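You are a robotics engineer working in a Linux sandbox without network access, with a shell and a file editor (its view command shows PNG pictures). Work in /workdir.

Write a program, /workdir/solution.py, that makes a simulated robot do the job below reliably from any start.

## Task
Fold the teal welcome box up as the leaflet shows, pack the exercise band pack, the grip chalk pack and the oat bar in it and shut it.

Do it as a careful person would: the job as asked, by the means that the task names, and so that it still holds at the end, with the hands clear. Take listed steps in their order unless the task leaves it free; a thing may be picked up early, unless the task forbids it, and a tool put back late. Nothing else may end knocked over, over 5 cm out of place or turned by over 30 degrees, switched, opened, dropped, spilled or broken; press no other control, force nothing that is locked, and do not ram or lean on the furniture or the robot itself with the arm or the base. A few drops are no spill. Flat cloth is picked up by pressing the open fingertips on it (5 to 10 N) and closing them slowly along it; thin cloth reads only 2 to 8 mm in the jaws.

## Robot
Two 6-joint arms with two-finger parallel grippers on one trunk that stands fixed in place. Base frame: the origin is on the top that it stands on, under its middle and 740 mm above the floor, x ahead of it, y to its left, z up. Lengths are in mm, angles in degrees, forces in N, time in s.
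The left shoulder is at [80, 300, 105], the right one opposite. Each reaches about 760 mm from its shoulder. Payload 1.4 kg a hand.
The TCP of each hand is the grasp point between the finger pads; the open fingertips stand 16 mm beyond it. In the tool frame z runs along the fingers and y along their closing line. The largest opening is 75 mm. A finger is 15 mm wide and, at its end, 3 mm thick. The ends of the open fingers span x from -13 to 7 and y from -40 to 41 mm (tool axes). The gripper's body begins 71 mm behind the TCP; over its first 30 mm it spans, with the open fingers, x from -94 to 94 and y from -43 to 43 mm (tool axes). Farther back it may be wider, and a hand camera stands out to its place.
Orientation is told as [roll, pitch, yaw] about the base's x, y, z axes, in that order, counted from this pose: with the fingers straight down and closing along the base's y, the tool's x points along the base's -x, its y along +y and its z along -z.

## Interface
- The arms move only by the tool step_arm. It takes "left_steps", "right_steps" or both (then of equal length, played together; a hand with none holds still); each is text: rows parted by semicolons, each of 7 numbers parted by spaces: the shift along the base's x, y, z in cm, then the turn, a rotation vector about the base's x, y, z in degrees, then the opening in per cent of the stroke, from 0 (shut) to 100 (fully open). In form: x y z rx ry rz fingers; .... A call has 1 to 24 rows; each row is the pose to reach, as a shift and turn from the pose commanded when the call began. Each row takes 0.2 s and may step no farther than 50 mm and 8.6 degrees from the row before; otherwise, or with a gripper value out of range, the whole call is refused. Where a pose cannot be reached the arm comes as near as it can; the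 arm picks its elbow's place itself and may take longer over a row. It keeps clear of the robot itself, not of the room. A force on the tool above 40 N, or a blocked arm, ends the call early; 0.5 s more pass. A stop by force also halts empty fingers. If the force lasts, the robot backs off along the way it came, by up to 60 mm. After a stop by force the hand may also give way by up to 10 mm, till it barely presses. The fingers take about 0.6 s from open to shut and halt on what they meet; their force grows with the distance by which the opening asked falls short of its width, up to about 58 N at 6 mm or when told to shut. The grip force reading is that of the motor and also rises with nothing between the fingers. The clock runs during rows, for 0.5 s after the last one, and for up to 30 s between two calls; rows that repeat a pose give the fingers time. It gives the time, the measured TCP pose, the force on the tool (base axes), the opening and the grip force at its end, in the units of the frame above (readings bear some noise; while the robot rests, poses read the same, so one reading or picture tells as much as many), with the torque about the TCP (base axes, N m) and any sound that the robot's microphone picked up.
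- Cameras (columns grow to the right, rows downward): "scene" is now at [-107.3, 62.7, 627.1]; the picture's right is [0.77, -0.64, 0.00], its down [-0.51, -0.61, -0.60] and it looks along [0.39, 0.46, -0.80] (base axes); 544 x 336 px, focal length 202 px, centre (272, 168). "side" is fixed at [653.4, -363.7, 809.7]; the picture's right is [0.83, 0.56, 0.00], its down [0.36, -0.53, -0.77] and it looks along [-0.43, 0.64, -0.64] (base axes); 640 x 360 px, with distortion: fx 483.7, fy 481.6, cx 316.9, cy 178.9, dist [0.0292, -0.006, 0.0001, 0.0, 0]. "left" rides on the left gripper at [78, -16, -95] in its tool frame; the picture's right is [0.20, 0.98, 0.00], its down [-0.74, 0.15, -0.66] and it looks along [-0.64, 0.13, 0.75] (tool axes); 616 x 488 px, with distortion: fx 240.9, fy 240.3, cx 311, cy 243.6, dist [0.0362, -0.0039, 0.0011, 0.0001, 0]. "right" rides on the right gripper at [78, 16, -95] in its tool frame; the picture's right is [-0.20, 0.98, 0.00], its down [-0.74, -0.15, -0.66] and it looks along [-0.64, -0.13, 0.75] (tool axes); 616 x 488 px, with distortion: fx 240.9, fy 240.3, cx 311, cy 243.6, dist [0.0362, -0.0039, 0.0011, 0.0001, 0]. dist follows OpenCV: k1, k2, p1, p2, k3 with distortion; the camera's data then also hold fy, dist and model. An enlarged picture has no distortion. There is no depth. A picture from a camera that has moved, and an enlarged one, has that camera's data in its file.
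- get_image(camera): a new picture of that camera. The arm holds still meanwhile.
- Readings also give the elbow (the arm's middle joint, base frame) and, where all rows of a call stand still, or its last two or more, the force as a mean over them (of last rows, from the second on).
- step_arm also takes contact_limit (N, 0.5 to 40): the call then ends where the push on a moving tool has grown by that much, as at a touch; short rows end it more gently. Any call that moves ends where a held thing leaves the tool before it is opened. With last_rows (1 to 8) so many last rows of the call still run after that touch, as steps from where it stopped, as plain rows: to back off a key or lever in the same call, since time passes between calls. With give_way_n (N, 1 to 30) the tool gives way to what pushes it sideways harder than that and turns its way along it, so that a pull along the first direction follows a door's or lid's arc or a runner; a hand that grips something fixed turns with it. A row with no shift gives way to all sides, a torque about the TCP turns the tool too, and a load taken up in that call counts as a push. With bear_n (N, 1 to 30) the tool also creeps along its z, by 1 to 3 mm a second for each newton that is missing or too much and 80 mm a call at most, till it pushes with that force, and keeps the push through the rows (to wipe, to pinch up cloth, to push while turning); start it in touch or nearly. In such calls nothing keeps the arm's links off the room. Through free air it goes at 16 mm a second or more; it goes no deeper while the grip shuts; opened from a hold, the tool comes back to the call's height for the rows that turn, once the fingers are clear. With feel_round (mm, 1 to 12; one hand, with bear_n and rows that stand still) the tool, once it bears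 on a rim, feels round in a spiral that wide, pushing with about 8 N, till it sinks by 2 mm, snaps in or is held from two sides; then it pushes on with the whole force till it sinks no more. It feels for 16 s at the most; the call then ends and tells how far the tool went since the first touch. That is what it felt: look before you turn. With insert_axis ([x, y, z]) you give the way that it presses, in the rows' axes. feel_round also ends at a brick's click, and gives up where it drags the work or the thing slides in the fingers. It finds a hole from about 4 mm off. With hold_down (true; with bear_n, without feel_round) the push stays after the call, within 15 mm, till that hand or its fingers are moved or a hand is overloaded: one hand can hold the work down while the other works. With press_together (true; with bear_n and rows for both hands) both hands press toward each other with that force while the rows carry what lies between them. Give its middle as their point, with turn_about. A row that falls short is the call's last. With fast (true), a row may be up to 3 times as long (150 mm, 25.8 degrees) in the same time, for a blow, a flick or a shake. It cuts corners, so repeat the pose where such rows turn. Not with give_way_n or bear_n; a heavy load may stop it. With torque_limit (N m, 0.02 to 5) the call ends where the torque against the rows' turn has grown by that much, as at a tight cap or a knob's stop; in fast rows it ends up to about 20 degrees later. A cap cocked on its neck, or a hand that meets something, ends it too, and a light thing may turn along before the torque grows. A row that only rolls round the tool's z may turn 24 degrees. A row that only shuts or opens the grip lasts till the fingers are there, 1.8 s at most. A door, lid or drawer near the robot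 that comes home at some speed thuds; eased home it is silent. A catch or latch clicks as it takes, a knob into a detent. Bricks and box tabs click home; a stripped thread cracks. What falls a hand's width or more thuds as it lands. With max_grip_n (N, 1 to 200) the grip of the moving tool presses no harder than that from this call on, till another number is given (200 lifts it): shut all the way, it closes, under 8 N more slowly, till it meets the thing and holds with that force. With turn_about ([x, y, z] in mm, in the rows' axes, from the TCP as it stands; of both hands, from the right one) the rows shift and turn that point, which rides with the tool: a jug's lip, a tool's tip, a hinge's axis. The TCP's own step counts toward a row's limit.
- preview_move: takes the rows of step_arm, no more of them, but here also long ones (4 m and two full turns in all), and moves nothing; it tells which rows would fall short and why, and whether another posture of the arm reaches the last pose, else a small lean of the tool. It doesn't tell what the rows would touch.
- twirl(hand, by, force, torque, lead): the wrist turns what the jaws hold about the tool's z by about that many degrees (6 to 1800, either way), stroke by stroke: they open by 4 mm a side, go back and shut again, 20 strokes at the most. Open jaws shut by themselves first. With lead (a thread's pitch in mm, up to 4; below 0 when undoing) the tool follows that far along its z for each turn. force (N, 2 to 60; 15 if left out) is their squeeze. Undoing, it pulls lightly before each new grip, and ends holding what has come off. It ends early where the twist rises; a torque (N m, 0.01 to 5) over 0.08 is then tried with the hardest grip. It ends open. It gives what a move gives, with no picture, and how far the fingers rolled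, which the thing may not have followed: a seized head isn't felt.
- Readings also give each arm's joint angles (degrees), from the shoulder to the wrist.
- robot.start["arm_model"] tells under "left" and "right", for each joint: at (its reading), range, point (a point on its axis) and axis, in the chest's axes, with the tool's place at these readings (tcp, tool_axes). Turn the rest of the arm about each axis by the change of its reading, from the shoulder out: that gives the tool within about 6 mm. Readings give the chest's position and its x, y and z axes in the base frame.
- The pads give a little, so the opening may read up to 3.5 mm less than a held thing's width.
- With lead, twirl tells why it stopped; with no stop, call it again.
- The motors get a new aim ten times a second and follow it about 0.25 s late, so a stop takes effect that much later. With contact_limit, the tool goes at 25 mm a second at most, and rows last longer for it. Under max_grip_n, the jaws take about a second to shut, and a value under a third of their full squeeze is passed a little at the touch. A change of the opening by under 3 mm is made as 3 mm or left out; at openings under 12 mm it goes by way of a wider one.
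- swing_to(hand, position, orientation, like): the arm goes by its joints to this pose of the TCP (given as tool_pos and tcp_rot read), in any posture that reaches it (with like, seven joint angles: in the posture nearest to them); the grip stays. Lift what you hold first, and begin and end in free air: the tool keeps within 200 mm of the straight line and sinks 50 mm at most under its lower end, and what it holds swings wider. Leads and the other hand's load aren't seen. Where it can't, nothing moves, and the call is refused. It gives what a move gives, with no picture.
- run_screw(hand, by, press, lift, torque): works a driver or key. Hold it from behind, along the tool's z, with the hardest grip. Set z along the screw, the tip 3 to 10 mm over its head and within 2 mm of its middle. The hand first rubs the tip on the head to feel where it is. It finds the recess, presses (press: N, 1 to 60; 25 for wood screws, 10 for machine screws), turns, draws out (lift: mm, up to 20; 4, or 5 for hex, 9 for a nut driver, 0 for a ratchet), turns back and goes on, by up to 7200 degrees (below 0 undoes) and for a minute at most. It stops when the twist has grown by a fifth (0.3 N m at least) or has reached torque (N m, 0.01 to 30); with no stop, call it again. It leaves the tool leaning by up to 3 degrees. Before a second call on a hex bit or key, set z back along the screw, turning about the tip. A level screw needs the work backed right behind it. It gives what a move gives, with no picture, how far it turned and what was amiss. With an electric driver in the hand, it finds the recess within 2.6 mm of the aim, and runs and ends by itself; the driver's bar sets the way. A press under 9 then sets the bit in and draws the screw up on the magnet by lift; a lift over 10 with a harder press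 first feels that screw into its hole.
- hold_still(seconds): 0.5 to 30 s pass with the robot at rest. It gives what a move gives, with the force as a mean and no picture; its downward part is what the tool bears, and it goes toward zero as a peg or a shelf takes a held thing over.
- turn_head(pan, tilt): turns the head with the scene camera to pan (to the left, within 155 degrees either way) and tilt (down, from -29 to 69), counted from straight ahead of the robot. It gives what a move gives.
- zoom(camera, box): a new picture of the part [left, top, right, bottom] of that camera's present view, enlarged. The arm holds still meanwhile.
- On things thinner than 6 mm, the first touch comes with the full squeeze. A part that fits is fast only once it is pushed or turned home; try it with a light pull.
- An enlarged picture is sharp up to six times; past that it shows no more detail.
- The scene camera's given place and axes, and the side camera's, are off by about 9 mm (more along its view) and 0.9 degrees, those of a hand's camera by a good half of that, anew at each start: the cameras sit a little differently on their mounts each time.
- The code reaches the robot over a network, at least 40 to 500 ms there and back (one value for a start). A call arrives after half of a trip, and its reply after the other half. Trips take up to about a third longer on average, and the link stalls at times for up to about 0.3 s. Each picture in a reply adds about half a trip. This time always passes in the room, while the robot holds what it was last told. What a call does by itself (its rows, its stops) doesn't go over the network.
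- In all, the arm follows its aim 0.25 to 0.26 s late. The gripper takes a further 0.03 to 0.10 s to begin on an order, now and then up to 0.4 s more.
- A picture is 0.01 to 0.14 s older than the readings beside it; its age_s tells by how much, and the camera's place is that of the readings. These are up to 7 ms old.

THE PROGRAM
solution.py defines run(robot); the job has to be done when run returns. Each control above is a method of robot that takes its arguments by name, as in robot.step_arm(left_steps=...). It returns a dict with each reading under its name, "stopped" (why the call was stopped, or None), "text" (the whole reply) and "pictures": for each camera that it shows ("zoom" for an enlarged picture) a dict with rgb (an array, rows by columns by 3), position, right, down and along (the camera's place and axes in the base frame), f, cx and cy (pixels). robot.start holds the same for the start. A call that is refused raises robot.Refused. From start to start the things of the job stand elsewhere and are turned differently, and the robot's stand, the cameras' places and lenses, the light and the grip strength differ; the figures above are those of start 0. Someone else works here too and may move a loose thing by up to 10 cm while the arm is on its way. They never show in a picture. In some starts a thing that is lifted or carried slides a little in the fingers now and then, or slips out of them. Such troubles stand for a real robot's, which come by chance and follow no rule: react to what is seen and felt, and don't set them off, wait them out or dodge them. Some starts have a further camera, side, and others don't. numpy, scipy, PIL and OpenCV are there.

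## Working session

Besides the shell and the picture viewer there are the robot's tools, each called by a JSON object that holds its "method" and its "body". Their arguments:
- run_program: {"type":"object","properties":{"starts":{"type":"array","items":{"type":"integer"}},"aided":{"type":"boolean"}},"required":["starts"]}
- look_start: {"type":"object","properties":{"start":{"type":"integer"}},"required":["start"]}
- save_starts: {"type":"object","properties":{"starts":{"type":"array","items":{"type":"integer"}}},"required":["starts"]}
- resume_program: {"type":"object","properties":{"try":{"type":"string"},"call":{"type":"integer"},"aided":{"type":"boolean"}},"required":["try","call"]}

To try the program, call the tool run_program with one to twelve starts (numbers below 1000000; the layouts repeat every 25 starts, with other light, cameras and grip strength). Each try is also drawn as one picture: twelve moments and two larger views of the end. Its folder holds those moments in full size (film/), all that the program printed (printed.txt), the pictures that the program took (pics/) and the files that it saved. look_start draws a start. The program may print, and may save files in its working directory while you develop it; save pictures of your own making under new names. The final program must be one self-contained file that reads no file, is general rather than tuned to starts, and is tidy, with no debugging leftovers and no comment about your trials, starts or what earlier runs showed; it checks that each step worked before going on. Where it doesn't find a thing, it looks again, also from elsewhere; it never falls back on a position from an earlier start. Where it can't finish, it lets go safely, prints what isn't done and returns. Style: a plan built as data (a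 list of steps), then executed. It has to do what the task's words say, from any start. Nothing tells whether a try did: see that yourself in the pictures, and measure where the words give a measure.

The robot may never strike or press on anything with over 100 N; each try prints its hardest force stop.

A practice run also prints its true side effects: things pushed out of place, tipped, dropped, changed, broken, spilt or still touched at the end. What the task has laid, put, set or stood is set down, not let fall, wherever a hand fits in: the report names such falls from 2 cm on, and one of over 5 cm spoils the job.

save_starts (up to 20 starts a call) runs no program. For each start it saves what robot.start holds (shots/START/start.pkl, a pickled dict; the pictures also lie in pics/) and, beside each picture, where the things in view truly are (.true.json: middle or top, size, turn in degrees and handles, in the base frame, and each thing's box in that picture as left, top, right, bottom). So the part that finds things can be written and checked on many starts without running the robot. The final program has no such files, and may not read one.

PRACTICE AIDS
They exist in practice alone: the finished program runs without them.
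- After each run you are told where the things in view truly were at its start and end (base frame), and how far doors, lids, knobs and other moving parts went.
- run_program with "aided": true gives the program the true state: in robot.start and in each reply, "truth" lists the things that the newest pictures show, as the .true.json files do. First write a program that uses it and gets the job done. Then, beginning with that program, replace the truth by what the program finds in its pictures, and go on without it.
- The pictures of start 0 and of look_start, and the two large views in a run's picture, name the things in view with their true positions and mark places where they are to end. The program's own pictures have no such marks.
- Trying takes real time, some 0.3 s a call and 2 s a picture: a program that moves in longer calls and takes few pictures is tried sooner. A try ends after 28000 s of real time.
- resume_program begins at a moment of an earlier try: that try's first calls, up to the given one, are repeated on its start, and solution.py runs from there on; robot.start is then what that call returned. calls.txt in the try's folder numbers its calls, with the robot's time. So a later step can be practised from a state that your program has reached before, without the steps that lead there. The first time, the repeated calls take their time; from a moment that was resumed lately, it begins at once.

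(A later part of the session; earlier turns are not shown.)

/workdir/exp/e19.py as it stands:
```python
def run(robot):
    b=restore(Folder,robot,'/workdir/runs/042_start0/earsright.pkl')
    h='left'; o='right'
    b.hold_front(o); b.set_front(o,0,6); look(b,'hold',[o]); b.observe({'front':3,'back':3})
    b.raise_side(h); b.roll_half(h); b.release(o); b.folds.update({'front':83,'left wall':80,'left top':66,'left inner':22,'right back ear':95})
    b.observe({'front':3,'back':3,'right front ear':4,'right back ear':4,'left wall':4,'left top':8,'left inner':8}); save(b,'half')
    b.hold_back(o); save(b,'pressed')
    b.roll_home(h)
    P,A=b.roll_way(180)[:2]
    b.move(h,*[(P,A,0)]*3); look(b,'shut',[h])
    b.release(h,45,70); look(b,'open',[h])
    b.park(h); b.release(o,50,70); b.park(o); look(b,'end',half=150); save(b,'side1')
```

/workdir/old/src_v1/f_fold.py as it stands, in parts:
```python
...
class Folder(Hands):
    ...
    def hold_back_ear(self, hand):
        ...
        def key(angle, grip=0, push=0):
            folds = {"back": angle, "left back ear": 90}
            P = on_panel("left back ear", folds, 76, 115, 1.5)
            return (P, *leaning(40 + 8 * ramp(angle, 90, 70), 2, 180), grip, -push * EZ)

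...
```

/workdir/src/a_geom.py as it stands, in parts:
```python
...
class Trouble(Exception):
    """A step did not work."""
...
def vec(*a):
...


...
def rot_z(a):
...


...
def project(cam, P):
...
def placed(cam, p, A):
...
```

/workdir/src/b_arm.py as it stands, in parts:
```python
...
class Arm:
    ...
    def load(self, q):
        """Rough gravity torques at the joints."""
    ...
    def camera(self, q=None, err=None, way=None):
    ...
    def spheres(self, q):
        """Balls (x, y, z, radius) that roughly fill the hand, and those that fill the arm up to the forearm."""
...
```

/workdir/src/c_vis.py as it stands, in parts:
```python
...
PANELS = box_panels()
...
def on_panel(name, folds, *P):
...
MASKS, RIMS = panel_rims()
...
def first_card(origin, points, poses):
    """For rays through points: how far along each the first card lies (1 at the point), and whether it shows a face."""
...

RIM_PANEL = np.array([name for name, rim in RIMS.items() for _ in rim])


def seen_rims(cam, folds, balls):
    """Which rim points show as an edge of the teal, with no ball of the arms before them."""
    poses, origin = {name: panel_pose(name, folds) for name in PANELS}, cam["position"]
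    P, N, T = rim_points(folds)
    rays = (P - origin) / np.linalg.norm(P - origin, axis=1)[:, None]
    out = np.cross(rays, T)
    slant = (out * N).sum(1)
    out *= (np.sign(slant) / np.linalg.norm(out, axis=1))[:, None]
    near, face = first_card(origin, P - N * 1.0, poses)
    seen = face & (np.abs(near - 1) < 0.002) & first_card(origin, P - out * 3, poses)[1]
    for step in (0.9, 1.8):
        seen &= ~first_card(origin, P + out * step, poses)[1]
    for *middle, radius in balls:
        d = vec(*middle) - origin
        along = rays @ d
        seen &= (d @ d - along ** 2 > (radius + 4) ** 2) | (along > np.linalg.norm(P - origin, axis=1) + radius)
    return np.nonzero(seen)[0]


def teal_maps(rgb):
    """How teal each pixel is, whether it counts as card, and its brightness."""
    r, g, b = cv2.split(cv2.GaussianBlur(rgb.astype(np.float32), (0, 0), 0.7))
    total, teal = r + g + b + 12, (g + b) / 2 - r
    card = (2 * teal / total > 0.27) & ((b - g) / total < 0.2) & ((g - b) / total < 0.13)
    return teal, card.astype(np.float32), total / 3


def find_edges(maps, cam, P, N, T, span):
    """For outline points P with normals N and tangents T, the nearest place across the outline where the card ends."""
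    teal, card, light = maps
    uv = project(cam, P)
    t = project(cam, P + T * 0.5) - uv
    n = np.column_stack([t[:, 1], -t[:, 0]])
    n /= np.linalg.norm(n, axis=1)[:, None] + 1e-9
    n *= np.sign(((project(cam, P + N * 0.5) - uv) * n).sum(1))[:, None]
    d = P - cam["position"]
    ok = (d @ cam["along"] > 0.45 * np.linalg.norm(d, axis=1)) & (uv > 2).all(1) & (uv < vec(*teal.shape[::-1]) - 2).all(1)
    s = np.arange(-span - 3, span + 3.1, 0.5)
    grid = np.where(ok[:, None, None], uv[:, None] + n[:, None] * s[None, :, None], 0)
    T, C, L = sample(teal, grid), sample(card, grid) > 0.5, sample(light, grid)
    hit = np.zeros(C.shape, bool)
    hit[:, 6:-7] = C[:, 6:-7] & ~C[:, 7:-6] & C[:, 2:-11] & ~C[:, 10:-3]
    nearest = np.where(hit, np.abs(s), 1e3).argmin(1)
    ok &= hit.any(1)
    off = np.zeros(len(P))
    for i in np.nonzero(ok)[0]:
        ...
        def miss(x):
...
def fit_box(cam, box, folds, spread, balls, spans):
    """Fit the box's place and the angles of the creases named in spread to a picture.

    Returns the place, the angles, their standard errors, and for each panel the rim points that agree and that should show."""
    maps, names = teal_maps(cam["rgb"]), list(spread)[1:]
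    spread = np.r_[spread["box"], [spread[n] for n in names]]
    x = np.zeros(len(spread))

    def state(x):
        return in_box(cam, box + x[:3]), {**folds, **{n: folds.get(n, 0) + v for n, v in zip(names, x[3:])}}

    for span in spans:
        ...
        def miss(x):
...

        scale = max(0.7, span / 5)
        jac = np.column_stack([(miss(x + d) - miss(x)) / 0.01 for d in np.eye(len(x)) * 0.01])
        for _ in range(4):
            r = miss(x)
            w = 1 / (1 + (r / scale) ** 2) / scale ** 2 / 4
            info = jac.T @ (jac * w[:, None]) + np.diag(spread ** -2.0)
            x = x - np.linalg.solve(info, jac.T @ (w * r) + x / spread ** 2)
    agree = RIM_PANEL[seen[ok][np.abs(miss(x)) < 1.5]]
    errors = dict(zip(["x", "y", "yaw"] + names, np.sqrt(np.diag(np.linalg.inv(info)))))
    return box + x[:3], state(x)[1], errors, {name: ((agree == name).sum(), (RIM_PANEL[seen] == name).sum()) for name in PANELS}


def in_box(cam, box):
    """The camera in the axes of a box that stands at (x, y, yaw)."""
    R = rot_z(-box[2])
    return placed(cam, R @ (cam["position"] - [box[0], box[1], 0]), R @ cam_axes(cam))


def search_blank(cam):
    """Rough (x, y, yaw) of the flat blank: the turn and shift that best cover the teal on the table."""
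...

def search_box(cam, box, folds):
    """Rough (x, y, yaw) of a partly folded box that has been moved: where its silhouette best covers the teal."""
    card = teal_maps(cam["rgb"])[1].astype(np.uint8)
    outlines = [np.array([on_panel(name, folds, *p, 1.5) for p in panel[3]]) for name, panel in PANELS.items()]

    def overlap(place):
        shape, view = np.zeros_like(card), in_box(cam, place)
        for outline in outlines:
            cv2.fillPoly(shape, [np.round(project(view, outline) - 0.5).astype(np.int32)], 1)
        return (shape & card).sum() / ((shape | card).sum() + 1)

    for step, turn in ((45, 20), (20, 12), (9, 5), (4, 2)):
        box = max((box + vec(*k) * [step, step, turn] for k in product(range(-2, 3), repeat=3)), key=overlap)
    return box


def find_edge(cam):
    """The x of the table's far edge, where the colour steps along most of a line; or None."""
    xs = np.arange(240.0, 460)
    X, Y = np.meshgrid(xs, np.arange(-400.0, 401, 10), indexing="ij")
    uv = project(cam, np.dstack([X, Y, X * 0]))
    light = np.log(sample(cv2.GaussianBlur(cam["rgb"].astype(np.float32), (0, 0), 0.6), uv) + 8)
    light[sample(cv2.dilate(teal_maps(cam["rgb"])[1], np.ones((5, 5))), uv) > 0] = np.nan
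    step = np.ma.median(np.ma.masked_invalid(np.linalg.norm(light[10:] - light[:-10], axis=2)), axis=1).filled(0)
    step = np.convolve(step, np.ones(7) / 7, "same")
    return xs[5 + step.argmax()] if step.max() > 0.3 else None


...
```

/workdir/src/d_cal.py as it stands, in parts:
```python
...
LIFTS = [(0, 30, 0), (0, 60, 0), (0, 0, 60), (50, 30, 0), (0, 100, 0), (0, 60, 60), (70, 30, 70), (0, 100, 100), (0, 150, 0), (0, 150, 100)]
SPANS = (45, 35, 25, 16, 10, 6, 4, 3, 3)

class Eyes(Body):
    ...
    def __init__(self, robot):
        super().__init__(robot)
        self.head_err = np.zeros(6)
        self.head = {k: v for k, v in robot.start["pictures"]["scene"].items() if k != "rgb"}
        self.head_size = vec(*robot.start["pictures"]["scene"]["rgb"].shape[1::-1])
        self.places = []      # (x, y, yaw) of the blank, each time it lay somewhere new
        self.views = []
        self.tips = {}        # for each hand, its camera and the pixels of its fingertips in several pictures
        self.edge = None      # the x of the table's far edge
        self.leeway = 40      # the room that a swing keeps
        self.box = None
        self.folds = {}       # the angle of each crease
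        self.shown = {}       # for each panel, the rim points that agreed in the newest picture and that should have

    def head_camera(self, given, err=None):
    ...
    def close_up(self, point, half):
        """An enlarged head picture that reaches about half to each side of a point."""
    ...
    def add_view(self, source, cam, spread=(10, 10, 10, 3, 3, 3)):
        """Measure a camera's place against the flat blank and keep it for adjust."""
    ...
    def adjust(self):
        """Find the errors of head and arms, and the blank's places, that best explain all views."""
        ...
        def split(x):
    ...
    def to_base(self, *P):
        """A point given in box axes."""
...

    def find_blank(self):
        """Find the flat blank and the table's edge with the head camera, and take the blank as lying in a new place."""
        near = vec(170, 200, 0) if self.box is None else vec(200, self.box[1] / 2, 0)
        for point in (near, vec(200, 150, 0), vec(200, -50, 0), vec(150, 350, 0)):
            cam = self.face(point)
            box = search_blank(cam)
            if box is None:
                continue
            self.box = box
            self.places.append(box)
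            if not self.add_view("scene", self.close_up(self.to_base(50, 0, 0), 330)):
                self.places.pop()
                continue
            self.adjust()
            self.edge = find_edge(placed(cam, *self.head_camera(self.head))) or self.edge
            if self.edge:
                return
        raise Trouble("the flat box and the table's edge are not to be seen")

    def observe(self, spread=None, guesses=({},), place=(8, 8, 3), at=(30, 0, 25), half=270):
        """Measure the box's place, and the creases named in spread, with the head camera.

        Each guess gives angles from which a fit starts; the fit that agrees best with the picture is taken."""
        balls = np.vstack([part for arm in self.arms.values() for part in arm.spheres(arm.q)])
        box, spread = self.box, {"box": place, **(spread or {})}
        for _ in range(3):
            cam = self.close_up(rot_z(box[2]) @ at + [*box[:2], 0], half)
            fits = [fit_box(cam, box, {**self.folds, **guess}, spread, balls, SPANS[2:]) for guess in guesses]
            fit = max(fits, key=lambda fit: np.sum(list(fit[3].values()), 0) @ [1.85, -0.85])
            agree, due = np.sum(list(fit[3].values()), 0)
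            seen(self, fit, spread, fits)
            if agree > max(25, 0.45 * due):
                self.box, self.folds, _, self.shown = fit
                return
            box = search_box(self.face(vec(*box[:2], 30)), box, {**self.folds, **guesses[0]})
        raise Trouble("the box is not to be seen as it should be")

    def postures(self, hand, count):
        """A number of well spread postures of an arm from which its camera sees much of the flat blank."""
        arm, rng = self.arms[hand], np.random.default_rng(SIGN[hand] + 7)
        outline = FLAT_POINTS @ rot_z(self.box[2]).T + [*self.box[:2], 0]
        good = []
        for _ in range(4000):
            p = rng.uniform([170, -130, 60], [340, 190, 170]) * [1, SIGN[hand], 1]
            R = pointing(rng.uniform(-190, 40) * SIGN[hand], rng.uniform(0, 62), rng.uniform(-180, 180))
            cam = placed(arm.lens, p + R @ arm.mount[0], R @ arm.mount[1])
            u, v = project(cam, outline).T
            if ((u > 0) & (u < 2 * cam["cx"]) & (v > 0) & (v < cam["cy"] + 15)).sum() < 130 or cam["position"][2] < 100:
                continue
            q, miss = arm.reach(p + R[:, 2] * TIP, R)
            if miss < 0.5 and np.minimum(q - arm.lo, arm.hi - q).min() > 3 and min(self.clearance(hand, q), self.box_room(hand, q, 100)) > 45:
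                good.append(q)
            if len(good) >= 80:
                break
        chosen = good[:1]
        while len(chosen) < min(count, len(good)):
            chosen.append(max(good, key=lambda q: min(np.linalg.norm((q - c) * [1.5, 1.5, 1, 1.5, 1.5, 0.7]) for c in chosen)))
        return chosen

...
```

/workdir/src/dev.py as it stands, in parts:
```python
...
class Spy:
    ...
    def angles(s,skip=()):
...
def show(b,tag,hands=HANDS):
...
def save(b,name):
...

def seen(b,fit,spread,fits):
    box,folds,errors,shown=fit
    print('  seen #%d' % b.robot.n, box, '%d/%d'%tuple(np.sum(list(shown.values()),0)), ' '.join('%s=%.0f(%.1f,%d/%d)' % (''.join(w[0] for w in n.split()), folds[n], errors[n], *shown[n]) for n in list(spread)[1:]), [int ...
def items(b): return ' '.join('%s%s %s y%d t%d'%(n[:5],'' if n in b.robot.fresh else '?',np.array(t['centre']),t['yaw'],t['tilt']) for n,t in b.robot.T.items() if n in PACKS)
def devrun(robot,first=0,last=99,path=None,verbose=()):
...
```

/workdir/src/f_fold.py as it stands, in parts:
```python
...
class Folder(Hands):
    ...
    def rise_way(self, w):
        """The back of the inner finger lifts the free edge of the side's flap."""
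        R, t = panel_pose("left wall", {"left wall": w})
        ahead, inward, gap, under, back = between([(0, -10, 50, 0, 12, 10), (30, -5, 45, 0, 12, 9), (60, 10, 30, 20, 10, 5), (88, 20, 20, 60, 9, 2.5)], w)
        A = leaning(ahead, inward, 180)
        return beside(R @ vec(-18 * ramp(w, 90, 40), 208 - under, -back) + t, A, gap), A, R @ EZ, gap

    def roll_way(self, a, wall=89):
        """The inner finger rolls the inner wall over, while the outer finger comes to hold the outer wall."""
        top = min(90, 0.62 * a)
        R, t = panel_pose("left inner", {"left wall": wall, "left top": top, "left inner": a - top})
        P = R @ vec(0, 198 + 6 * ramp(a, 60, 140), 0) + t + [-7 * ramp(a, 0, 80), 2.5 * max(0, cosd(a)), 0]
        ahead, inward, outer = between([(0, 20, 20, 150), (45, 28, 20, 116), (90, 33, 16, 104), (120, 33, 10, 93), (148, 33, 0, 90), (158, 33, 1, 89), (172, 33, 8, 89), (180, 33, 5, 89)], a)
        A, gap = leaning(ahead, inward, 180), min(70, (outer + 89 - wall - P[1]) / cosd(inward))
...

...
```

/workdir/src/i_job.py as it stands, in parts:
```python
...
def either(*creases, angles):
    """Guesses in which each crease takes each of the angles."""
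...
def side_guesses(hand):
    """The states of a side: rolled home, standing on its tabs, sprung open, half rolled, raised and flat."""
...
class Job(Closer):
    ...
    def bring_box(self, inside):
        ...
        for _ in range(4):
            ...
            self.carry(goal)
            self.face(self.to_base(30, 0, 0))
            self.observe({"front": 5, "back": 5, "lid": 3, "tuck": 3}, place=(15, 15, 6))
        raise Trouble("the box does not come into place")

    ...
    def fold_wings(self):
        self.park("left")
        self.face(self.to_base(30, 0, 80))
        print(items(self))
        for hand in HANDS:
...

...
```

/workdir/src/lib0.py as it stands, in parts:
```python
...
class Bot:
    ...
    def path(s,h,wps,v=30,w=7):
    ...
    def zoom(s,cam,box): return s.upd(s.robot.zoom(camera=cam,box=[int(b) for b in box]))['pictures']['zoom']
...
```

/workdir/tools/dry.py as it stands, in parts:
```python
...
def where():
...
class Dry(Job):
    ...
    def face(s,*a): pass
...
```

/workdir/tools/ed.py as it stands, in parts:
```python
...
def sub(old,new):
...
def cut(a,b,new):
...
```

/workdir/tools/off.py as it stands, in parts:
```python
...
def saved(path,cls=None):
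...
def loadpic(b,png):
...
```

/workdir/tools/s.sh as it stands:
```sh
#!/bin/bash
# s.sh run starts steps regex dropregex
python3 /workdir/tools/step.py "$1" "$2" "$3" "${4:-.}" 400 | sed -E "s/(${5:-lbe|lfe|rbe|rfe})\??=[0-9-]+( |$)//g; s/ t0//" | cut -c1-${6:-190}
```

View /workdir/tmp/m.png

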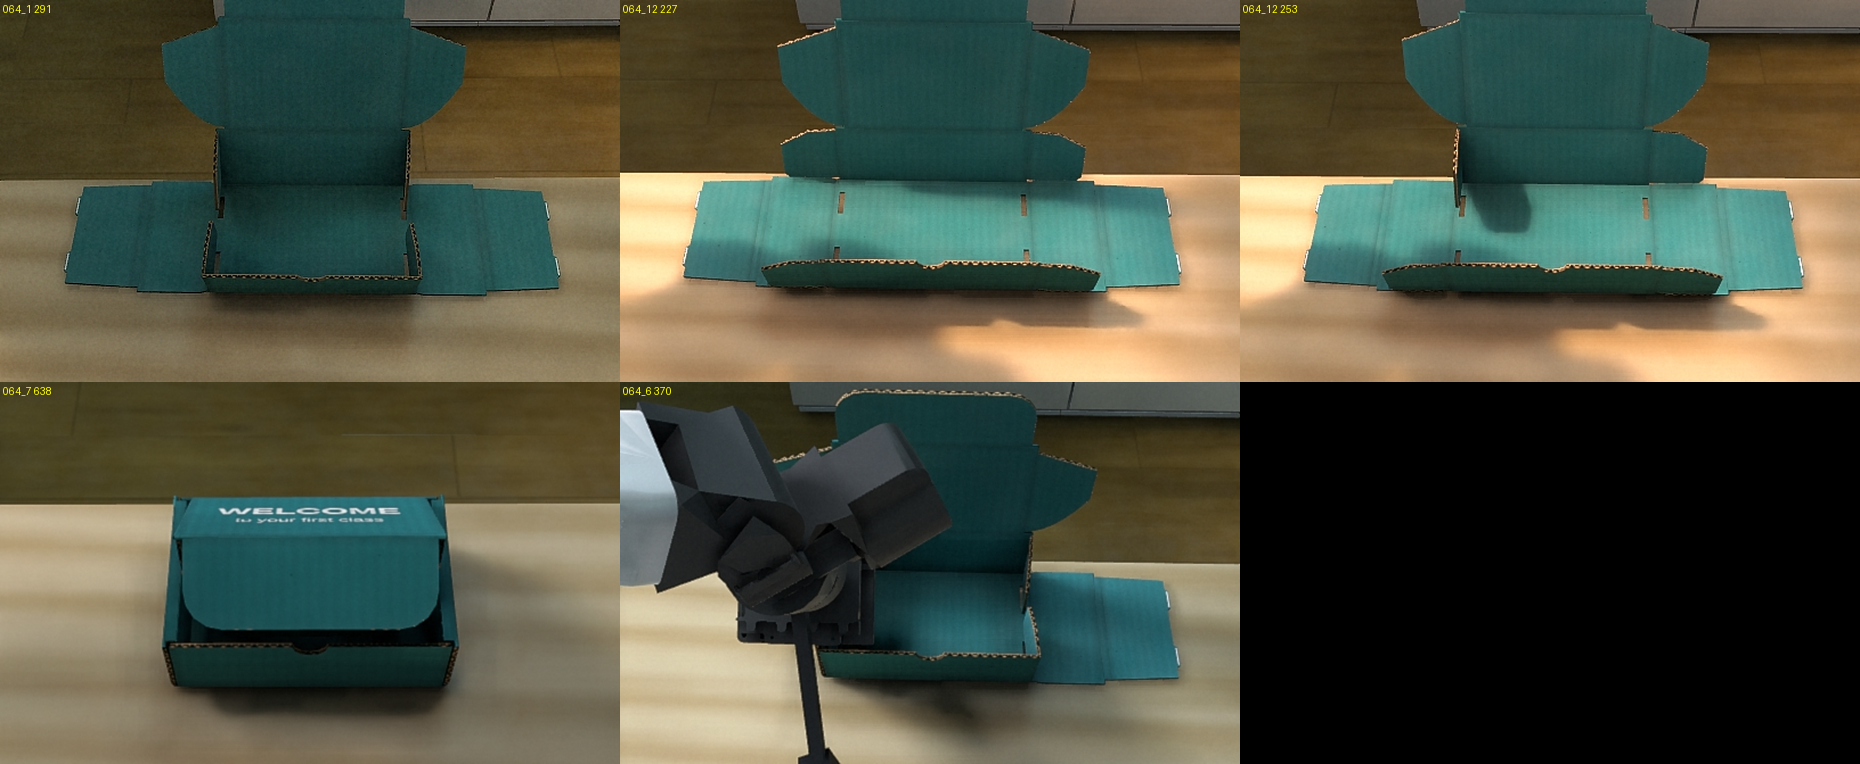

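```bash
cd /workdir; cat > tmp/h.py <<'EOF'
from off import *
ims=[]
for s in range(1,13):
    fs=sorted(glob.glob('/workdir/runs/064_start%d/pics/*zoom.png'%s)); 
    b=saved('064_start%d/s%d.pkl'%(s,0 if s==5 else 3))
    f=[f for f in fs if int(os.path.basename(f)[:3])>(60 if s==5 else 225)][0]
    rgb=np.array(Image.open(f).convert('RGB')); r,g,bl=cv2.split(cv2.GaussianBlur(rgb.astype(np.float32),(0,0),0.7)); tot=r+g+bl+12; t=2*((g+bl)/2-r)/tot
    print(s,os.path.basename(f),rgb.shape,np.histogram(t,np.arange(0,0.9,0.05))[0]//100, np.percentile(((bl-g)/tot)[t>0.3],[1,50,99])*100)
    if s in (12,2,9,10):
        v=rgb.copy(); v[(t>0.15)&(t<0.27)]=(255,0,0); v[(t>0.05)&(t<=0.15)]=(255,255,0); ims.append(cv2.resize(v,(800,494)))
Image.fromarray(np.vstack([np.hstack(ims[:2]),np.hstack(ims[2:])])).save('/workdir/tmp/m.png')
for s in range(40):
    rgb=pickle.load(open(f'/workdir/shots/{s}/start.pkl','rb'))['pictures']['scene']['rgb']
    r,g,bl=cv2.split(cv2.GaussianBlur(rgb.astype(np.float32),(0,0),0.7)); tot=r+g+bl+12; t=2*((g+bl)/2-r)/tot
    m=cv2.erode(((t>0.2)&((bl-g)/tot<0.2)&((g-bl)/tot<0.13)).astype(np.uint8),np.ones((5,5)))>0
    print(s,np.round(np.percentile(t[m],[1,10,50])*100).astype(int),end='; ')
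EOF
PYTHONPATH=tools python3 tmp/h.py
```

```text
Traceback (most recent call last):
  File "/workdir/tmp/h.py", line 1, in <module>
    from off import *
  File "/workdir/tools/off.py", line 3, in <module>
    exec(src)
    ~~~~^^^^^
  File "<string>", line 4, in <module>
ModuleNotFoundError: No module named 'cv2'
```

View /workdir/tmp/m.png

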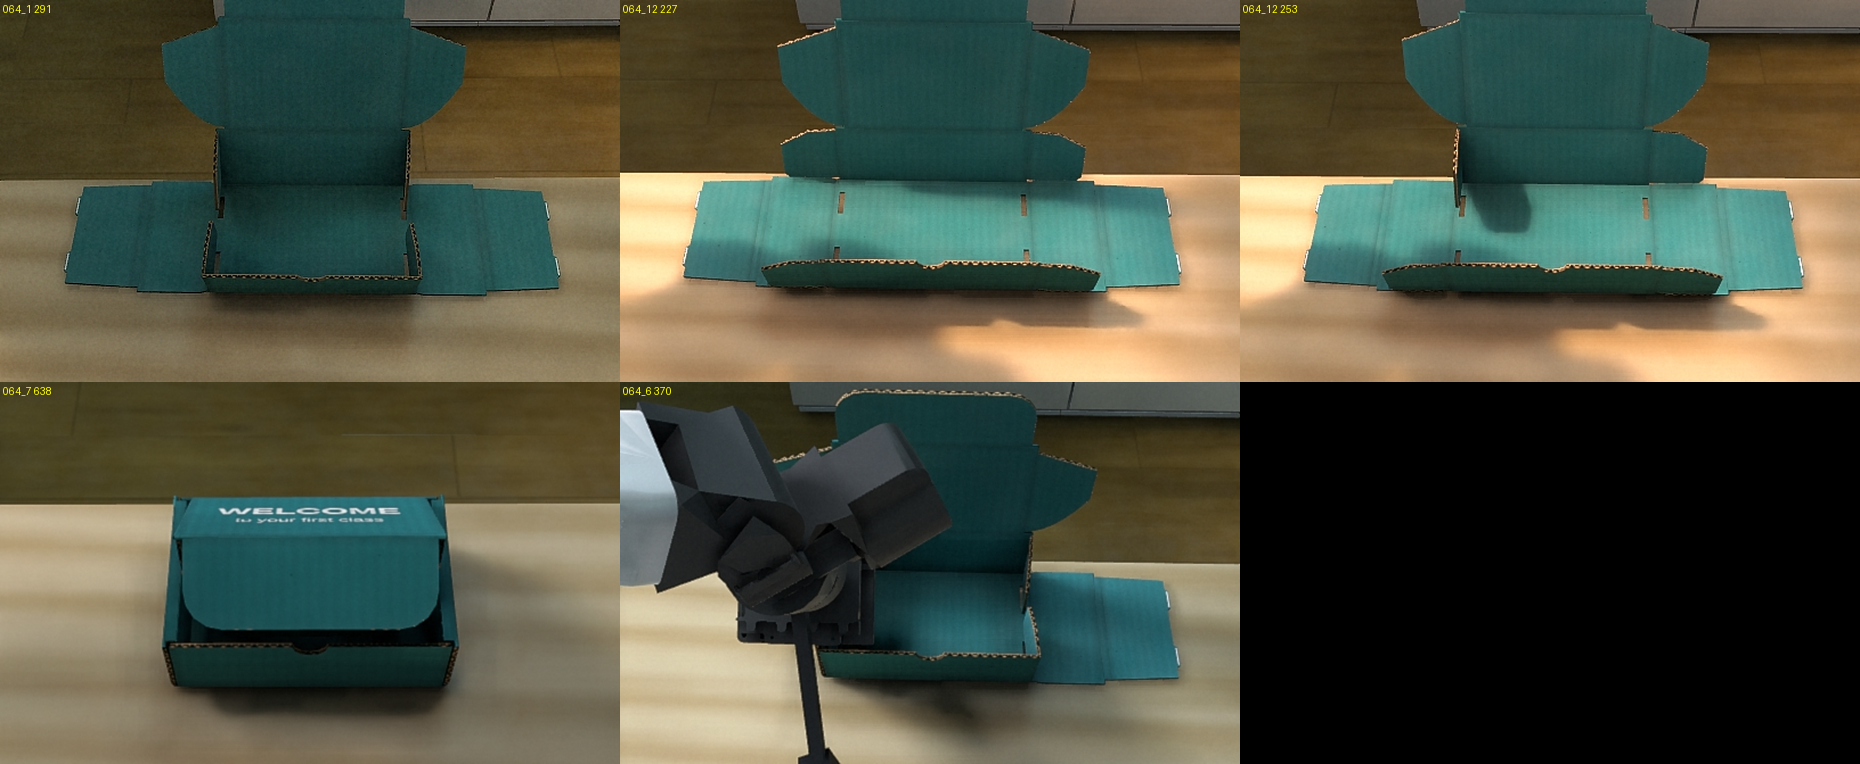

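```bash
cd /workdir; echo $PYTHONPATH; cat > py <<'EOF'
#!/bin/bash
PYTHONPATH=/workdir/tools:$PYTHONPATH exec python3 "$@"
EOF
chmod +x py; ./py tmp/h.py
```

```text
1 228_zoom.png (336, 544, 3) [ 52  36  10   8   8   9  17 108 273  99   7   0   0   0   0   0   0] [-8.  -1.8  0.9]
2 229_zoom.png (336, 544, 3) [  5   5   5   5   5   6  18 168 316 203  16   0   0   0   0   0   0] [-7.7 -1.8 -0.4]
3 228_zoom.png (336, 544, 3) [ 12   5   5   6   5   7  21 172 326 186  22   0   0   0   0   0   0] [-8.7 -2.2 -0.4]
4 235_zoom.png (336, 544, 3) [322  73  27   9   8  10  17  88 251 129  10   0   0   0   0   0   0] [-8.1 -1.   2.2]
5 063_zoom.png (488, 616, 3) [591 641 318 122  75  37  86  16  15  14   3   1   0   0   0   0   0] [-5.8 -4.2 24.4]
6 239_zoom.png (336, 544, 3) [236 147  81  30  10   9  11  24  99 261  97  14   0   0   0   0   0] [-5.6  2.3  5. ]
7 228_zoom.png (336, 544, 3) [283  52  15   8   8   8  11  24 171 200 102  11   0   0   0   0   0] [-5.   1.5  5.8]
8 234_zoom.png (336, 544, 3) [ 86  19   4   3   3   4   5  10 177 216  22   3   8  14   5   0   0] [0.8 2.1 3.6]
9 228_zoom.png (336, 544, 3) [  7  35  40   6   7   7  11  79 224 196 183  25   0   0   0   0   0] [-7.4 -0.2  2.1]
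10 233_zoom.png (336, 544, 3) [ 33  12   4   5   6   5   9  41 284 316  74   0   0   0   0   0   0] [-4.8  0.8  1.7]
11 232_zoom.png (336, 544, 3) [ 18   7   3   3   3   4   7  70 279 116   6   0   0   0   0   0   0] [-2.1 -0.   2.2]
12 227_zoom.png (336, 544, 3) [  6   5   5   6  15 124 195 132 199  52   2   0   0   0   0   0   0] [-7.9 -1.9 -0. ]
0 [24 37 40]; 1 [27 36 40]; 2 [33 37 41]; 3 [27 37 40]; 4 [35 40 42]; 5 [29 31 34]; 6 [21 26 44]; 7 [34 41 43]; 8 [23 41 45]; 9 [20 21 33]; 10 [35 40 43]; 11 [25 40 43]; 12 [26 29 32]; 13 [21 26 45]; 14 [22 39 47]; 15 [21 29 48]; 16 [31 34 38]; 17 [33 36 39]; 18 [22 27 43]; 19 [22 35 42]; 20 [31 34 37]; 21 [27 30 33]; 22 [34 37 40]; 23 [35 39 42]; 24 [26 34 37]; 25 [36 38 41]; 26 [23 38 42]; 27 [29 32 36]; 28 [31 35 38]; 29 [30 32 35]; 30 [29 32 35]; 31 [31 40 43]; 32 [22 37 40]; 33 [26 37 41]; 34 [24 37 40]; 35 [23 37 40]; 36 [30 33 36]; 37 [26 27 30]; 38 [22 38 43]; 39 [23 34 39]; 
```

View /workdir/tmp/m.png

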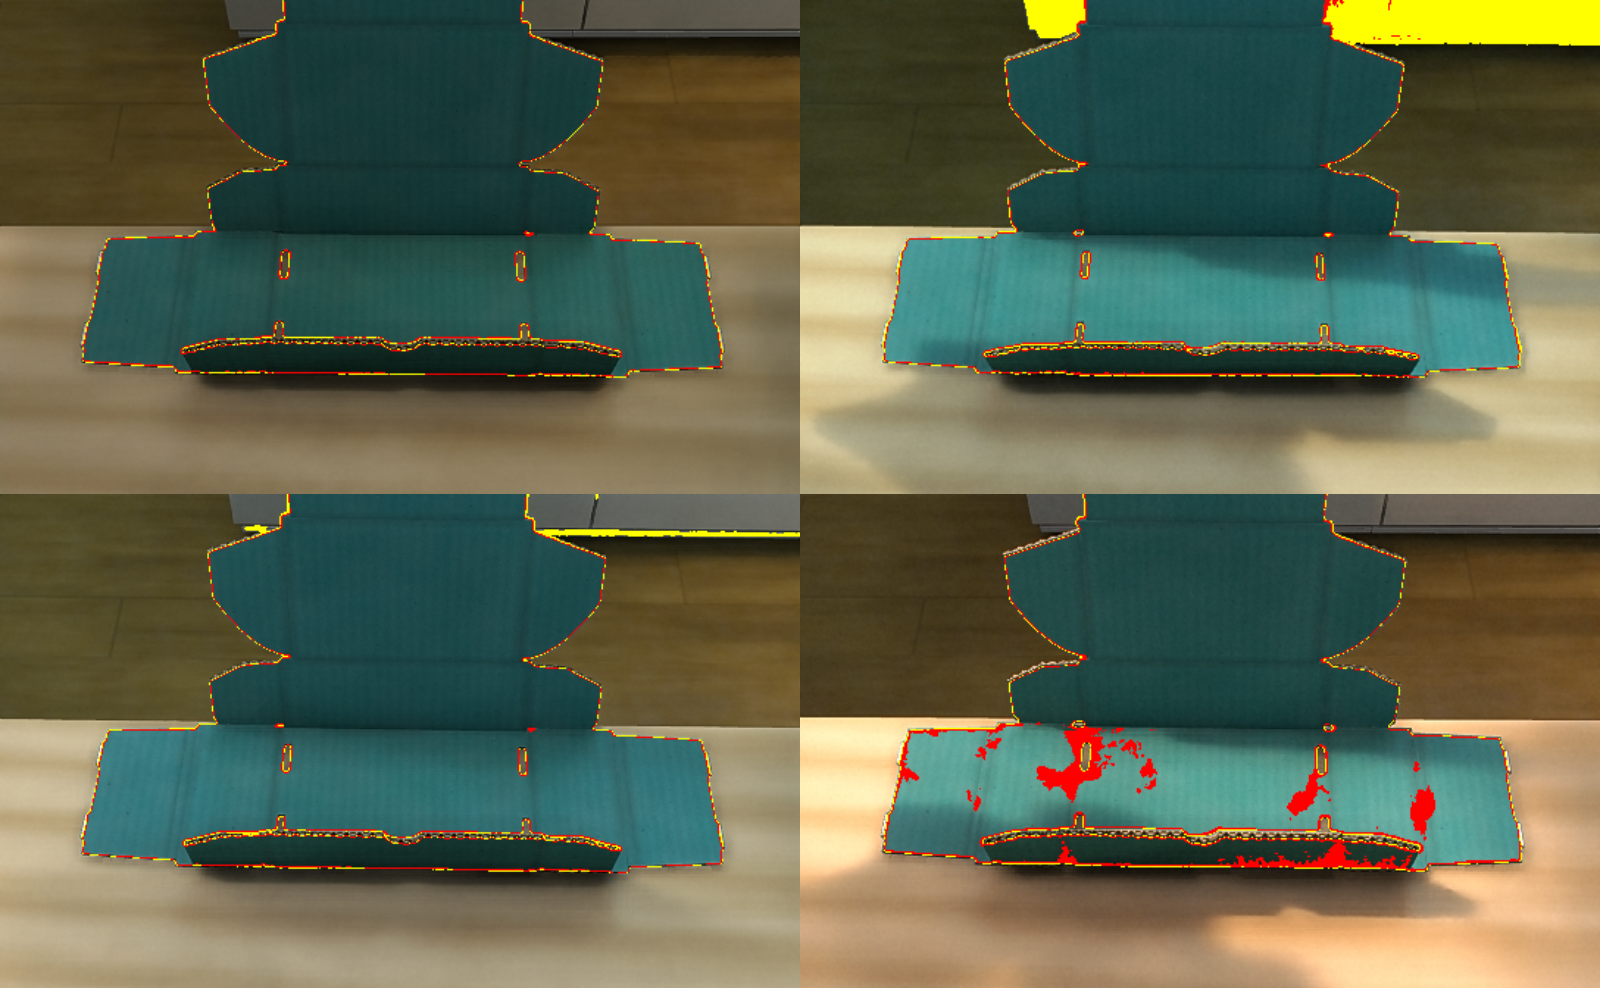

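```bash
cd /workdir; tools/s.sh 064 7,3,10 14 'touch|sweep|STOP' 'lbe|lfe|rbe|rfe|liw|low|lwt|riw|row|rwt|fw|bw' 200 | sed -E 's/#[0-9]+//; s/sweep //'
```

```text
== 064_start7
touch  l[52.2 -20.2 204.3] F[2.9 -2.8 2.7] g60.0 box 250,-2,2 y0 llw=98 l=2 rlw=98 tf=46
9 f2.5 lag-4.4  l[23.9 -18.1 180.6] F[3.2 -3.2 3.9] g60.0 box 250,-2,2 y0 llw=98 l=12 rlw=98 tf=62
12 f1.9 lag1.9  l[20.8 -16.6 163. ] F[0.3 -1.1 5.4] g56.8 box 250,-2,2 y0 llw=98 l=13 rlw=98 tf=85
16 f2.3 lag0.8  l[23.3 -16.5 145.5] F[-1.6 1.5 5.8] g51.0 box 250,-2,2 y0 llw=98 l=13 rlw=98 tf=111
19 f2.0 lag-1.3  l[17.5 -15.2 125.8] F[1. -0.7 5.5] g43.2 box 250,-2,2 y0 llw=97 l=11 rlw=97 tf=128
37 f1.9 lag9.8  l[11.4 -15.3 113.2] F[3.8 -3.3 3.6] g42.6 box 250,-2,2 y0 llw=97 l=17 rlw=97 tf=130
55 f3.0 lag14.5  l[-1.4 -15.4 101.5] F[0.4 -2.5 5.4] g42.9 box 250,-2,2 y0 llw=97 l=32 rlw=97 tf=129
68 f4.8 lag12.0  l[-7.7 -15. 84.7] F[0.1 -0.9 6.7] g42.9 box 250,-2,2 y0 llw=97 l=46 rlw=97 tf=131
72 f6.4 lag10.1  l[-9. -14.6 78.3] F[0.6 -1.5 8.2] g43.2 box 250,-2,2 y0 llw=97 l=51 rlw=96 tf=132
72 f7.0 lag9.2  l[-9.8 -15.1 77.5] F[-0.4 -1.3 8.1] g43.2 box 250,-2,2 y0 llw=97 l=52 rlw=96 tf=132
76 f8.0 lag21.4  l[-11.4 -15.6 92.7] F[-0.1 5.5 11.3] g63.2 box 250,-2,2 y0 llw=97 l=34 rlw=96 tf=106
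STOP call 575 stopped in row 4 (left hand): the held thing left the tool; the commanded pose is now the
93 f10.0 lag6.8  l[-15.7 -17.3 66.8] F[-0.9 1.1 3.3] g62.6 box 250,-2,2 y0 llw=97 l=73 rlw=96 tf=116
93 f10.0 lag4.1  l[-20. -16.8 63.9] F[2.2 -0.7 12.6] g62.9 box 250,-2,2 y0 llw=97 l=75 rlw=96 tf=115
== 064_start3
touch  l[48. -19.7 205.8] F[2.4 -2.5 2.1] g60.0 box 237,0,2 y-5 llw=103 l=2 rlw=103 tf=48
9 f2.5 lag-4.4  l[20.8 -20.4 181.6] F[3.4 -2.9 3.7] g60.0 box 237,0,2 y-5 llw=103 l=12 rlw=103 tf=63
12 f1.8 lag1.9  l[18.6 -19.1 162.5] F[-1. 1.3 4.4] g57.0 box 237,0,2 y-5 llw=103 l=12 rlw=103 tf=88
16 f2.3 lag-0.2  l[20.9 -19.7 142.4] F[-1.3 -0. 4.4] g51.5 box 237,0,2 y-5 llw=103 l=12 rlw=103 tf=115
19 f2.0 lag-5.4  l[9.2 -19.9 132.7] F[-1.8 0.3 8.5] g41.4 box 237,0,2 y-5 llw=103 l=18 rlw=103 tf=116
37 f1.4 lag0.6  l[-7.9 -20. 118.8] F[-2. -1.5 6.4] g41.6 box 237,0,2 y-5 llw=103 l=34 rlw=103 tf=116
55 f1.4 lag5.9  l[-19.7 -19.9 100.5] F[-4.3 -1.2 5.9] g41.6 box 237,0,2 y-5 llw=103 l=51 rlw=103 tf=116
68 f2.2 lag1.3  l[-24.7 -19.3 77.3] F[-5.4 1.5 5.2] g43.0 box 237,0,2 y-6 llw=103 l=68 rlw=103 tf=116
72 f2.3 lag-0.7  l[-24.4 -19. 69.4] F[-5.3 0.5 5.6] g43.0 box 238,0,2 y-6 llw=103 l=74 rlw=103 tf=116
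76 f3.3 lag0.2  l[-33.3 -20.1 76.3] F[-0.2 1.7 1.4] g62.1 box 238,0,2 y-6 llw=103 l=73 rlw=103 tf=101
93 f3.4 lag-0.5  l[-37.1 -20.5 58.4] F[0.9 2.3 7.2] g62.1 box 238,0,2 y-6 llw=103 l=92 rlw=103 tf=88
== 064_start10
touch  l[49.5 -20.7 204.7] F[1.3 -2.5 2.9] g60.1 box 252,0,2 y0 llw=99 l=2 rlw=96 tf=47
9 f2.5 lag-3.5  l[23. -20.9 181.9] F[3.5 -2.2 3.9] g60.0 box 252,0,2 y0 llw=99 l=11 rlw=96 tf=61
12 f1.9 lag2.2  l[20.3 -19.6 163.2] F[0.6 -0.1 4.5] g57.0 box 252,0,2 y0 llw=99 l=12 rlw=96 tf=86
16 f2.5 lag3.1  l[24. -19.9 148.9] F[-0.7 -0.5 6.3] g51.0 box 252,0,2 y0 llw=99 l=11 rlw=96 tf=109
16 f3.3 lag-0.0  l[25.9 -19.4 146.4] F[-0.9 -0. 4.5] g51.1 box 252,0,2 y0 llw=99 l=11 rlw=96 tf=113
19 f2.0 lag0.3  l[14.3 -19.4 135.3] F[-0.3 1.2 8.9] g41.5 box 252,0,2 y0 llw=99 l=14 rlw=96 tf=116
37 f2.0 lag2.6  l[-5.7 -19.9 119.4] F[-0.5 -1.5 6.6] g41.2 box 252,0,2 y0 llw=99 l=32 rlw=96 tf=116
55 f2.4 lag1.4  l[-19.8 -19.7 95.6] F[-0.3 -2.6 3.3] g43.2 box 252,0,2 y0 llw=99 l=51 rlw=96 tf=116
68 f2.5 lag4.6  l[-24.2 -20.3 80.6] F[-4.4 0.7 5.3] g42.4 box 252,0,2 y0 llw=99 l=64 rlw=96 tf=116
72 f3.2 lag1.6  l[-25.3 -20.4 71.9] F[-4.4 0.4 5.9] g42.2 box 252,0,2 y0 llw=99 l=71 rlw=96 tf=116
76 f4.2 lag1.1  l[-33.4 -18.9 77.2] F[0.1 2.3 1.5] g62.5 box 252,0,2 y0 llw=99 l=71 rlw=96 tf=102
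93 f4.4 lag-1.8  l[-37.4 -19.4 57.1] F[1.2 -0.1 4.6] g62.4 box 252,0,2 y0 llw=99 l=91 rlw=96 tf=88
```

```bash
cd /workdir; cat > tmp/e.py <<'EOF'
from ed import *
sub('''    card = (2 * teal / total > 0.27) & ((b - g) / total < 0.2) & ((g - b) / total < 0.13)
    return teal, card.astype(np.float32), total / 3
''','''    share = 2 * teal / total * (((b - g) / total < 0.2) & ((g - b) / total < 0.13))
    counts = np.histogram(share, np.linspace(0.16, 0.28, 7))[0]
    valley = 0.17 + 0.02 * np.nonzero(counts <= 1.6 * counts.min())[0].max()
    return teal, (share > valley).astype(np.float32), total / 3
''')
cut('def search_box(','def find_edge(','''def panel_outlines(folds):
    return [np.array([on_panel(name, folds, *p, 1.5) for p in panel[3]]) for name, panel in PANELS.items()]


def silhouette(cam, box, outlines):
    shape, view = np.zeros(cam["rgb"].shape[:2], np.uint8), in_box(cam, box)
    for outline in outlines:
        cv2.fillPoly(shape, [np.round(project(view, outline) - 0.5).astype(np.int32)], 1)
    return shape


def mismatch(cam, box, folds, balls):
    """The area, in mm at the box, of the patches that are teal but not box, or box but not teal and not behind an arm."""
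    card, shape = teal_maps(cam["rgb"])[1] > 0, silhouette(cam, box, panel_outlines(folds))
    hidden, pixel = np.zeros_like(shape), np.linalg.norm(cam["position"] - [*box[:2], 30]) / cam["f"]
    for *middle, radius in balls:
        depth = (vec(*middle) - cam["position"]) @ cam["along"]
        if depth > radius:
            cv2.circle(hidden, project(cam, middle).astype(int).tolist(), int((radius + 6) * cam["f"] / depth), 1, -1)
    wrong = np.where(card, 1 - shape, shape * (1 - hidden))
    return cv2.erode(wrong, np.ones((int(4 / pixel) + 1,) * 2)).sum() * pixel ** 2


def search_box(cam, box, folds):
    """Rough (x, y, yaw) of a partly folded box that has been moved: where its silhouette best covers the teal."""
    card, outlines = teal_maps(cam["rgb"])[1].astype(np.uint8), panel_outlines(folds)

    def overlap(place):
        shape = silhouette(cam, place, outlines)
        return (shape & card).sum() / ((shape | card).sum() + 1)

    for step, turn in ((45, 20), (20, 12), (9, 5), (4, 2)):
        box = max((box + vec(*k) * [step, step, turn] for k in product(range(-2, 3), repeat=3)), key=overlap)
    return box


''')
cut('    def find_blank(self):','    def postures(','''    def find_blank(self):
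        """Find the flat blank and the table's edge with the head camera, and take the blank as lying in a new place."""
        for point in GAZES:
            cam = self.face(point)
            box = search_blank(cam)
            if box is None:
                continue
            self.box = box
            self.places.append(box)
            if not self.add_view("scene", self.close_up(self.to_base(50, 0, 0), 330)):
                self.places.pop()
                continue
            self.adjust()
            self.edge = find_edge(placed(cam, *self.head_camera(self.head))) or self.edge
            if self.edge:
                return
        raise Trouble("the flat box and the table's edge are not to be seen")

    def match(self, cam, box, spread, guesses):
        """Fit the box to a picture from each guess at its angles, and take the best fit if it is good.

        The first guess is what is expected, and holds unless the picture speaks against it."""
        balls = np.vstack([part for arm in self.arms.values() for part in arm.spheres(arm.q)])
        fits = [fit_box(cam, box, {**self.folds, **guess}, spread, balls, SPANS[2:]) for guess in guesses]
        scores = [1.85 * agree - 0.85 * due - mismatch(cam, place, folds, balls) / 30 for place, folds, agree, due in fits]
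        scores[0] += 8
        place, folds, agree, due = fits[np.argmax(scores)]
        seen(self, cam, box, spread, guesses, balls, fits, scores)
        if agree < max(25, 0.45 * due):
            return False
        self.box, self.folds = place, folds
        return True

    def observe(self, spread=None, guesses=({},), place=(8, 8, 3), at=(30, 0, 25), half=270):
        """Measure the box's place, and the creases named in spread, with the head camera."""
        box = self.box
        for point in GAZES:
            if self.match(self.close_up(rot_z(box[2]) @ at + [*box[:2], 0], half), box, {"box": place, **(spread or {})}, guesses):
                return
            box = search_box(self.face(point), box, {**self.folds, **guesses[0]})
        raise Trouble("the box is not to be seen as it should be")

''')
sub('SPANS = (45,','GAZES = [vec(250, 10, 20), vec(170, 250, 0), vec(200, -150, 0)]\nSPANS = (45,')
sub('''    Returns the place, the angles, their standard errors, and for each panel the rim points that agree and that should show."""''','''    Returns the place, the angles, and the counts of the rim points that agree and of those that should show."""''')
cut('    agree = RIM_PANEL[seen[ok]','\n\ndef in_box','''    return box + x[:3], state(x)[1], (np.abs(miss(x)) < 1.5).sum(), len(seen)
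''')
sub('''RIM_PANEL = np.array([name for name, rim in RIMS.items() for _ in rim])


''','')
sub('''        self.shown = {}       # for each panel, the rim points that agreed in the newest picture and that should have
''','')
sub('''    seen = face & (np.abs(near - 1) < 0.002) & first_card(origin, P - out * 3, poses)[1]
''','''    seen = face & (np.abs(near - 1) < 0.002) & first_card(origin, P - out * 3, poses)[1] & in_sight(cam, P)
''')
sub('''def seen_rims(''','''def in_sight(cam, P):
    d, uv = P - cam["position"], project(cam, P)
    return (d @ cam["along"] > 0.45 * np.linalg.norm(d, axis=1)) & (uv > 2).all(1) & (uv < vec(*cam["rgb"].shape[1::-1]) - 2).all(1)


def seen_rims(''')
sub('''    d = P - cam["position"]
    ok = (d @ cam["along"] > 0.45 * np.linalg.norm(d, axis=1)) & (uv > 2).all(1) & (uv < vec(*teal.shape[::-1]) - 2).all(1)
    s =''','''    ok = in_sight(cam, P)
    s =''')
cut('def seen(b,fit','def items','''def seen(b,cam,box0,spread,guesses,balls,fits,scores):
    box,folds,agree,due=fits[np.argmax(scores)]; T={n:t for n,t in b.robot.T.items()}
    pickle.dump((cam,box0,b.folds,spread,guesses,balls,T,b.robot.fresh),open('obs%03d.pkl'%b.robot.n,'wb'))
    print('  seen #%d' % b.robot.n, box, '%d/%d'%(agree,due), ' '.join('%s=%.0f' % (''.join(w[0] for w in n.split()), folds[n]) for n in list(spread)[1:]), [int(s) for s in scores] if len(fits)>1 else '', '|', b.robot.angles())
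''')
sub('''            self.face(self.to_base(30, 0, 0))
''','')
sub('''        self.face(self.to_base(30, 0, 80))
''','')
EOF
./py tmp/e.py; cat > tmp/o.py <<'EOF'
from off import *
import time
def test(path,png,spread,guesses,**folds):
    b=saved(path); cam=loadpic(b,'/workdir/runs/'+png); b.folds.update({k.replace('_',' '):v for k,v in folds.items()})
    balls = np.vstack([part for arm in b.arms.values() for part in arm.spheres(arm.q)]); t=time.time()
    for g in guesses:
        box,f,agree,due=fit_box(cam,b.box,{**b.folds,**g},{'box':(8,8,3),**spread},balls,SPANS[2:])
        print(list(g.values()),box,[int(f[n]) for n in spread],agree,due,int(1.85*agree-.85*due),'mis',int(mismatch(cam,box,f,balls)))
    print(time.time()-t)
E=['left back ear','left front ear']; test('064_start12/fail.pkl','064_start12/pics/253_zoom.png',{'front':4,'back':4,**dict.fromkeys(E,12)},either(*E,angles=(88,45,0)))
E=['right back ear','right front ear']; test('064_start1/fail.pkl','064_start1/pics/291_zoom.png',{'front':4,'back':4,**dict.fromkeys(E,12)},either(*E,angles=(88,45,0)))
G=[{"lid": 90, "tuck": 90}, {"lid": 50, "tuck": 62}, {"lid": 45, "tuck": 78},{"lid": 10, "tuck": 62}]
test('064_start7/s14.pkl','064_start7/pics/638_zoom.png',{'lid':10,'tuck':10},G)
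test('064_start3/s14.pkl','064_start3/pics/659_zoom.png',{'lid':10,'tuck':10},G)
test('064_start2/fail.pkl',sorted(glob.glob('/workdir/runs/064_start2/pics/*zoom.png'))[-2][14:],{"front": 4, "back": 4, "lid": 3, "left wall": 6, "left top": 8, "left inner": 8},side_guesses('left'))
EOF
./py tmp/o.py
```

```text
[88, 88] [271.   -0.6  -0.8] [83, 66, 93, 88] 280 328 239 mis 494
[88, 45] [271.   -0.6  -0.8] [83, 66, 93, 45] 280 329 238 mis 494
[88, 0] [271.   -0.6  -0.8] [83, 66, 93, 0] 291 331 257 mis 494
[45, 88] [271.1  -0.5  -0.8] [83, 66, 45, 88] 259 321 206 mis 1467
[45, 45] [271.1  -0.5  -0.8] [83, 66, 45, 45] 259 322 205 mis 1467
[45, 0] [271.1  -0.5  -0.8] [83, 66, 45, 0] 270 324 224 mis 1467
[0, 88] [271.1  -0.5  -0.8] [83, 66, 0, 88] 258 323 202 mis 1998
[0, 45] [271.1  -0.5  -0.8] [83, 66, 0, 45] 258 324 201 mis 1998
[0, 0] [271.1  -0.5  -0.8] [83, 66, 0, 0] 269 326 220 mis 2000
4.827061176300049
[88, 88] [264.2  -1.8  -0.9] [76, 67, 96, 95] 302 329 279 mis 327
[88, 45] [264.2  -1.8  -0.9] [76, 67, 96, 45] 295 329 266 mis 327
[88, 0] [264.2  -1.8  -0.9] [76, 67, 94, 0] 288 335 248 mis 345
[45, 88] [264.3  -1.9  -0.8] [76, 67, 45, 95] 286 325 252 mis 1344
[45, 45] [264.3  -1.9  -0.8] [76, 67, 45, 45] 279 325 239 mis 1344
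[45, 0] [264.3  -1.9  -0.8] [76, 67, 45, 0] 279 326 239 mis 1344
[0, 88] [264.3  -1.9  -0.8] [76, 67, 0, 95] 284 327 247 mis 1941
[0, 45] [264.3  -1.9  -0.8] [76, 67, 0, 45] 277 327 234 mis 1937
[0, 0] [264.3  -1.9  -0.8] [76, 67, 0, 0] 277 328 233 mis 1946
4.991298198699951
[90, 90] [244.6  -3.   -0. ] [91, 90] 151 200 109 mis 235
[50, 62] [244.1  -3.    0.1] [55, 62] 103 157 57 mis 234
[45, 78] [244.2  -3.    0. ] [50, 78] 119 182 65 mis 235
[10, 62] [244.7  -3.   -0. ] [14, 63] 120 234 23 mis 5765
1.974851369857788
[90, 90] [233.8  -1.2  -5.5] [92, 90] 179 202 159 mis 174
[50, 62] [233.7  -1.2  -5.5] [49, 61] 126 168 90 mis 174
[45, 78] [233.7  -1.2  -5.5] [49, 80] 166 214 125 mis 174
[10, 62] [233.8  -1.2  -5.5] [11, 62] 115 226 20 mis 6441
1.895235538482666
[90, 88, 92] [262.9   2.5  -1.4] [83, 85, 0, 89, 88, 92] 260 287 237 mis 331
[90, 70, 108] [263.    2.5  -1.4] [83, 85, 0, 89, 69, 107] 261 326 205 mis 327
[52, 51, 60] [262.9   2.5  -1.4] [83, 85, 0, 52, 52, 61] 233 308 169 mis 3550
[50, 40, 15] [263.    2.5  -1.4] [83, 85, 0, 50, 40, 15] 230 345 132 mis 3498
[45, 0, 0] [263.    2.5  -1.4] [83, 85, 0, 45, 0, 0] 230 346 131 mis 8675
[0, 0, 0] [263.    2.5  -1.4] [83, 85, 0, 0, 0, 0] 230 347 130 mis 9145
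3.5629162788391113
```

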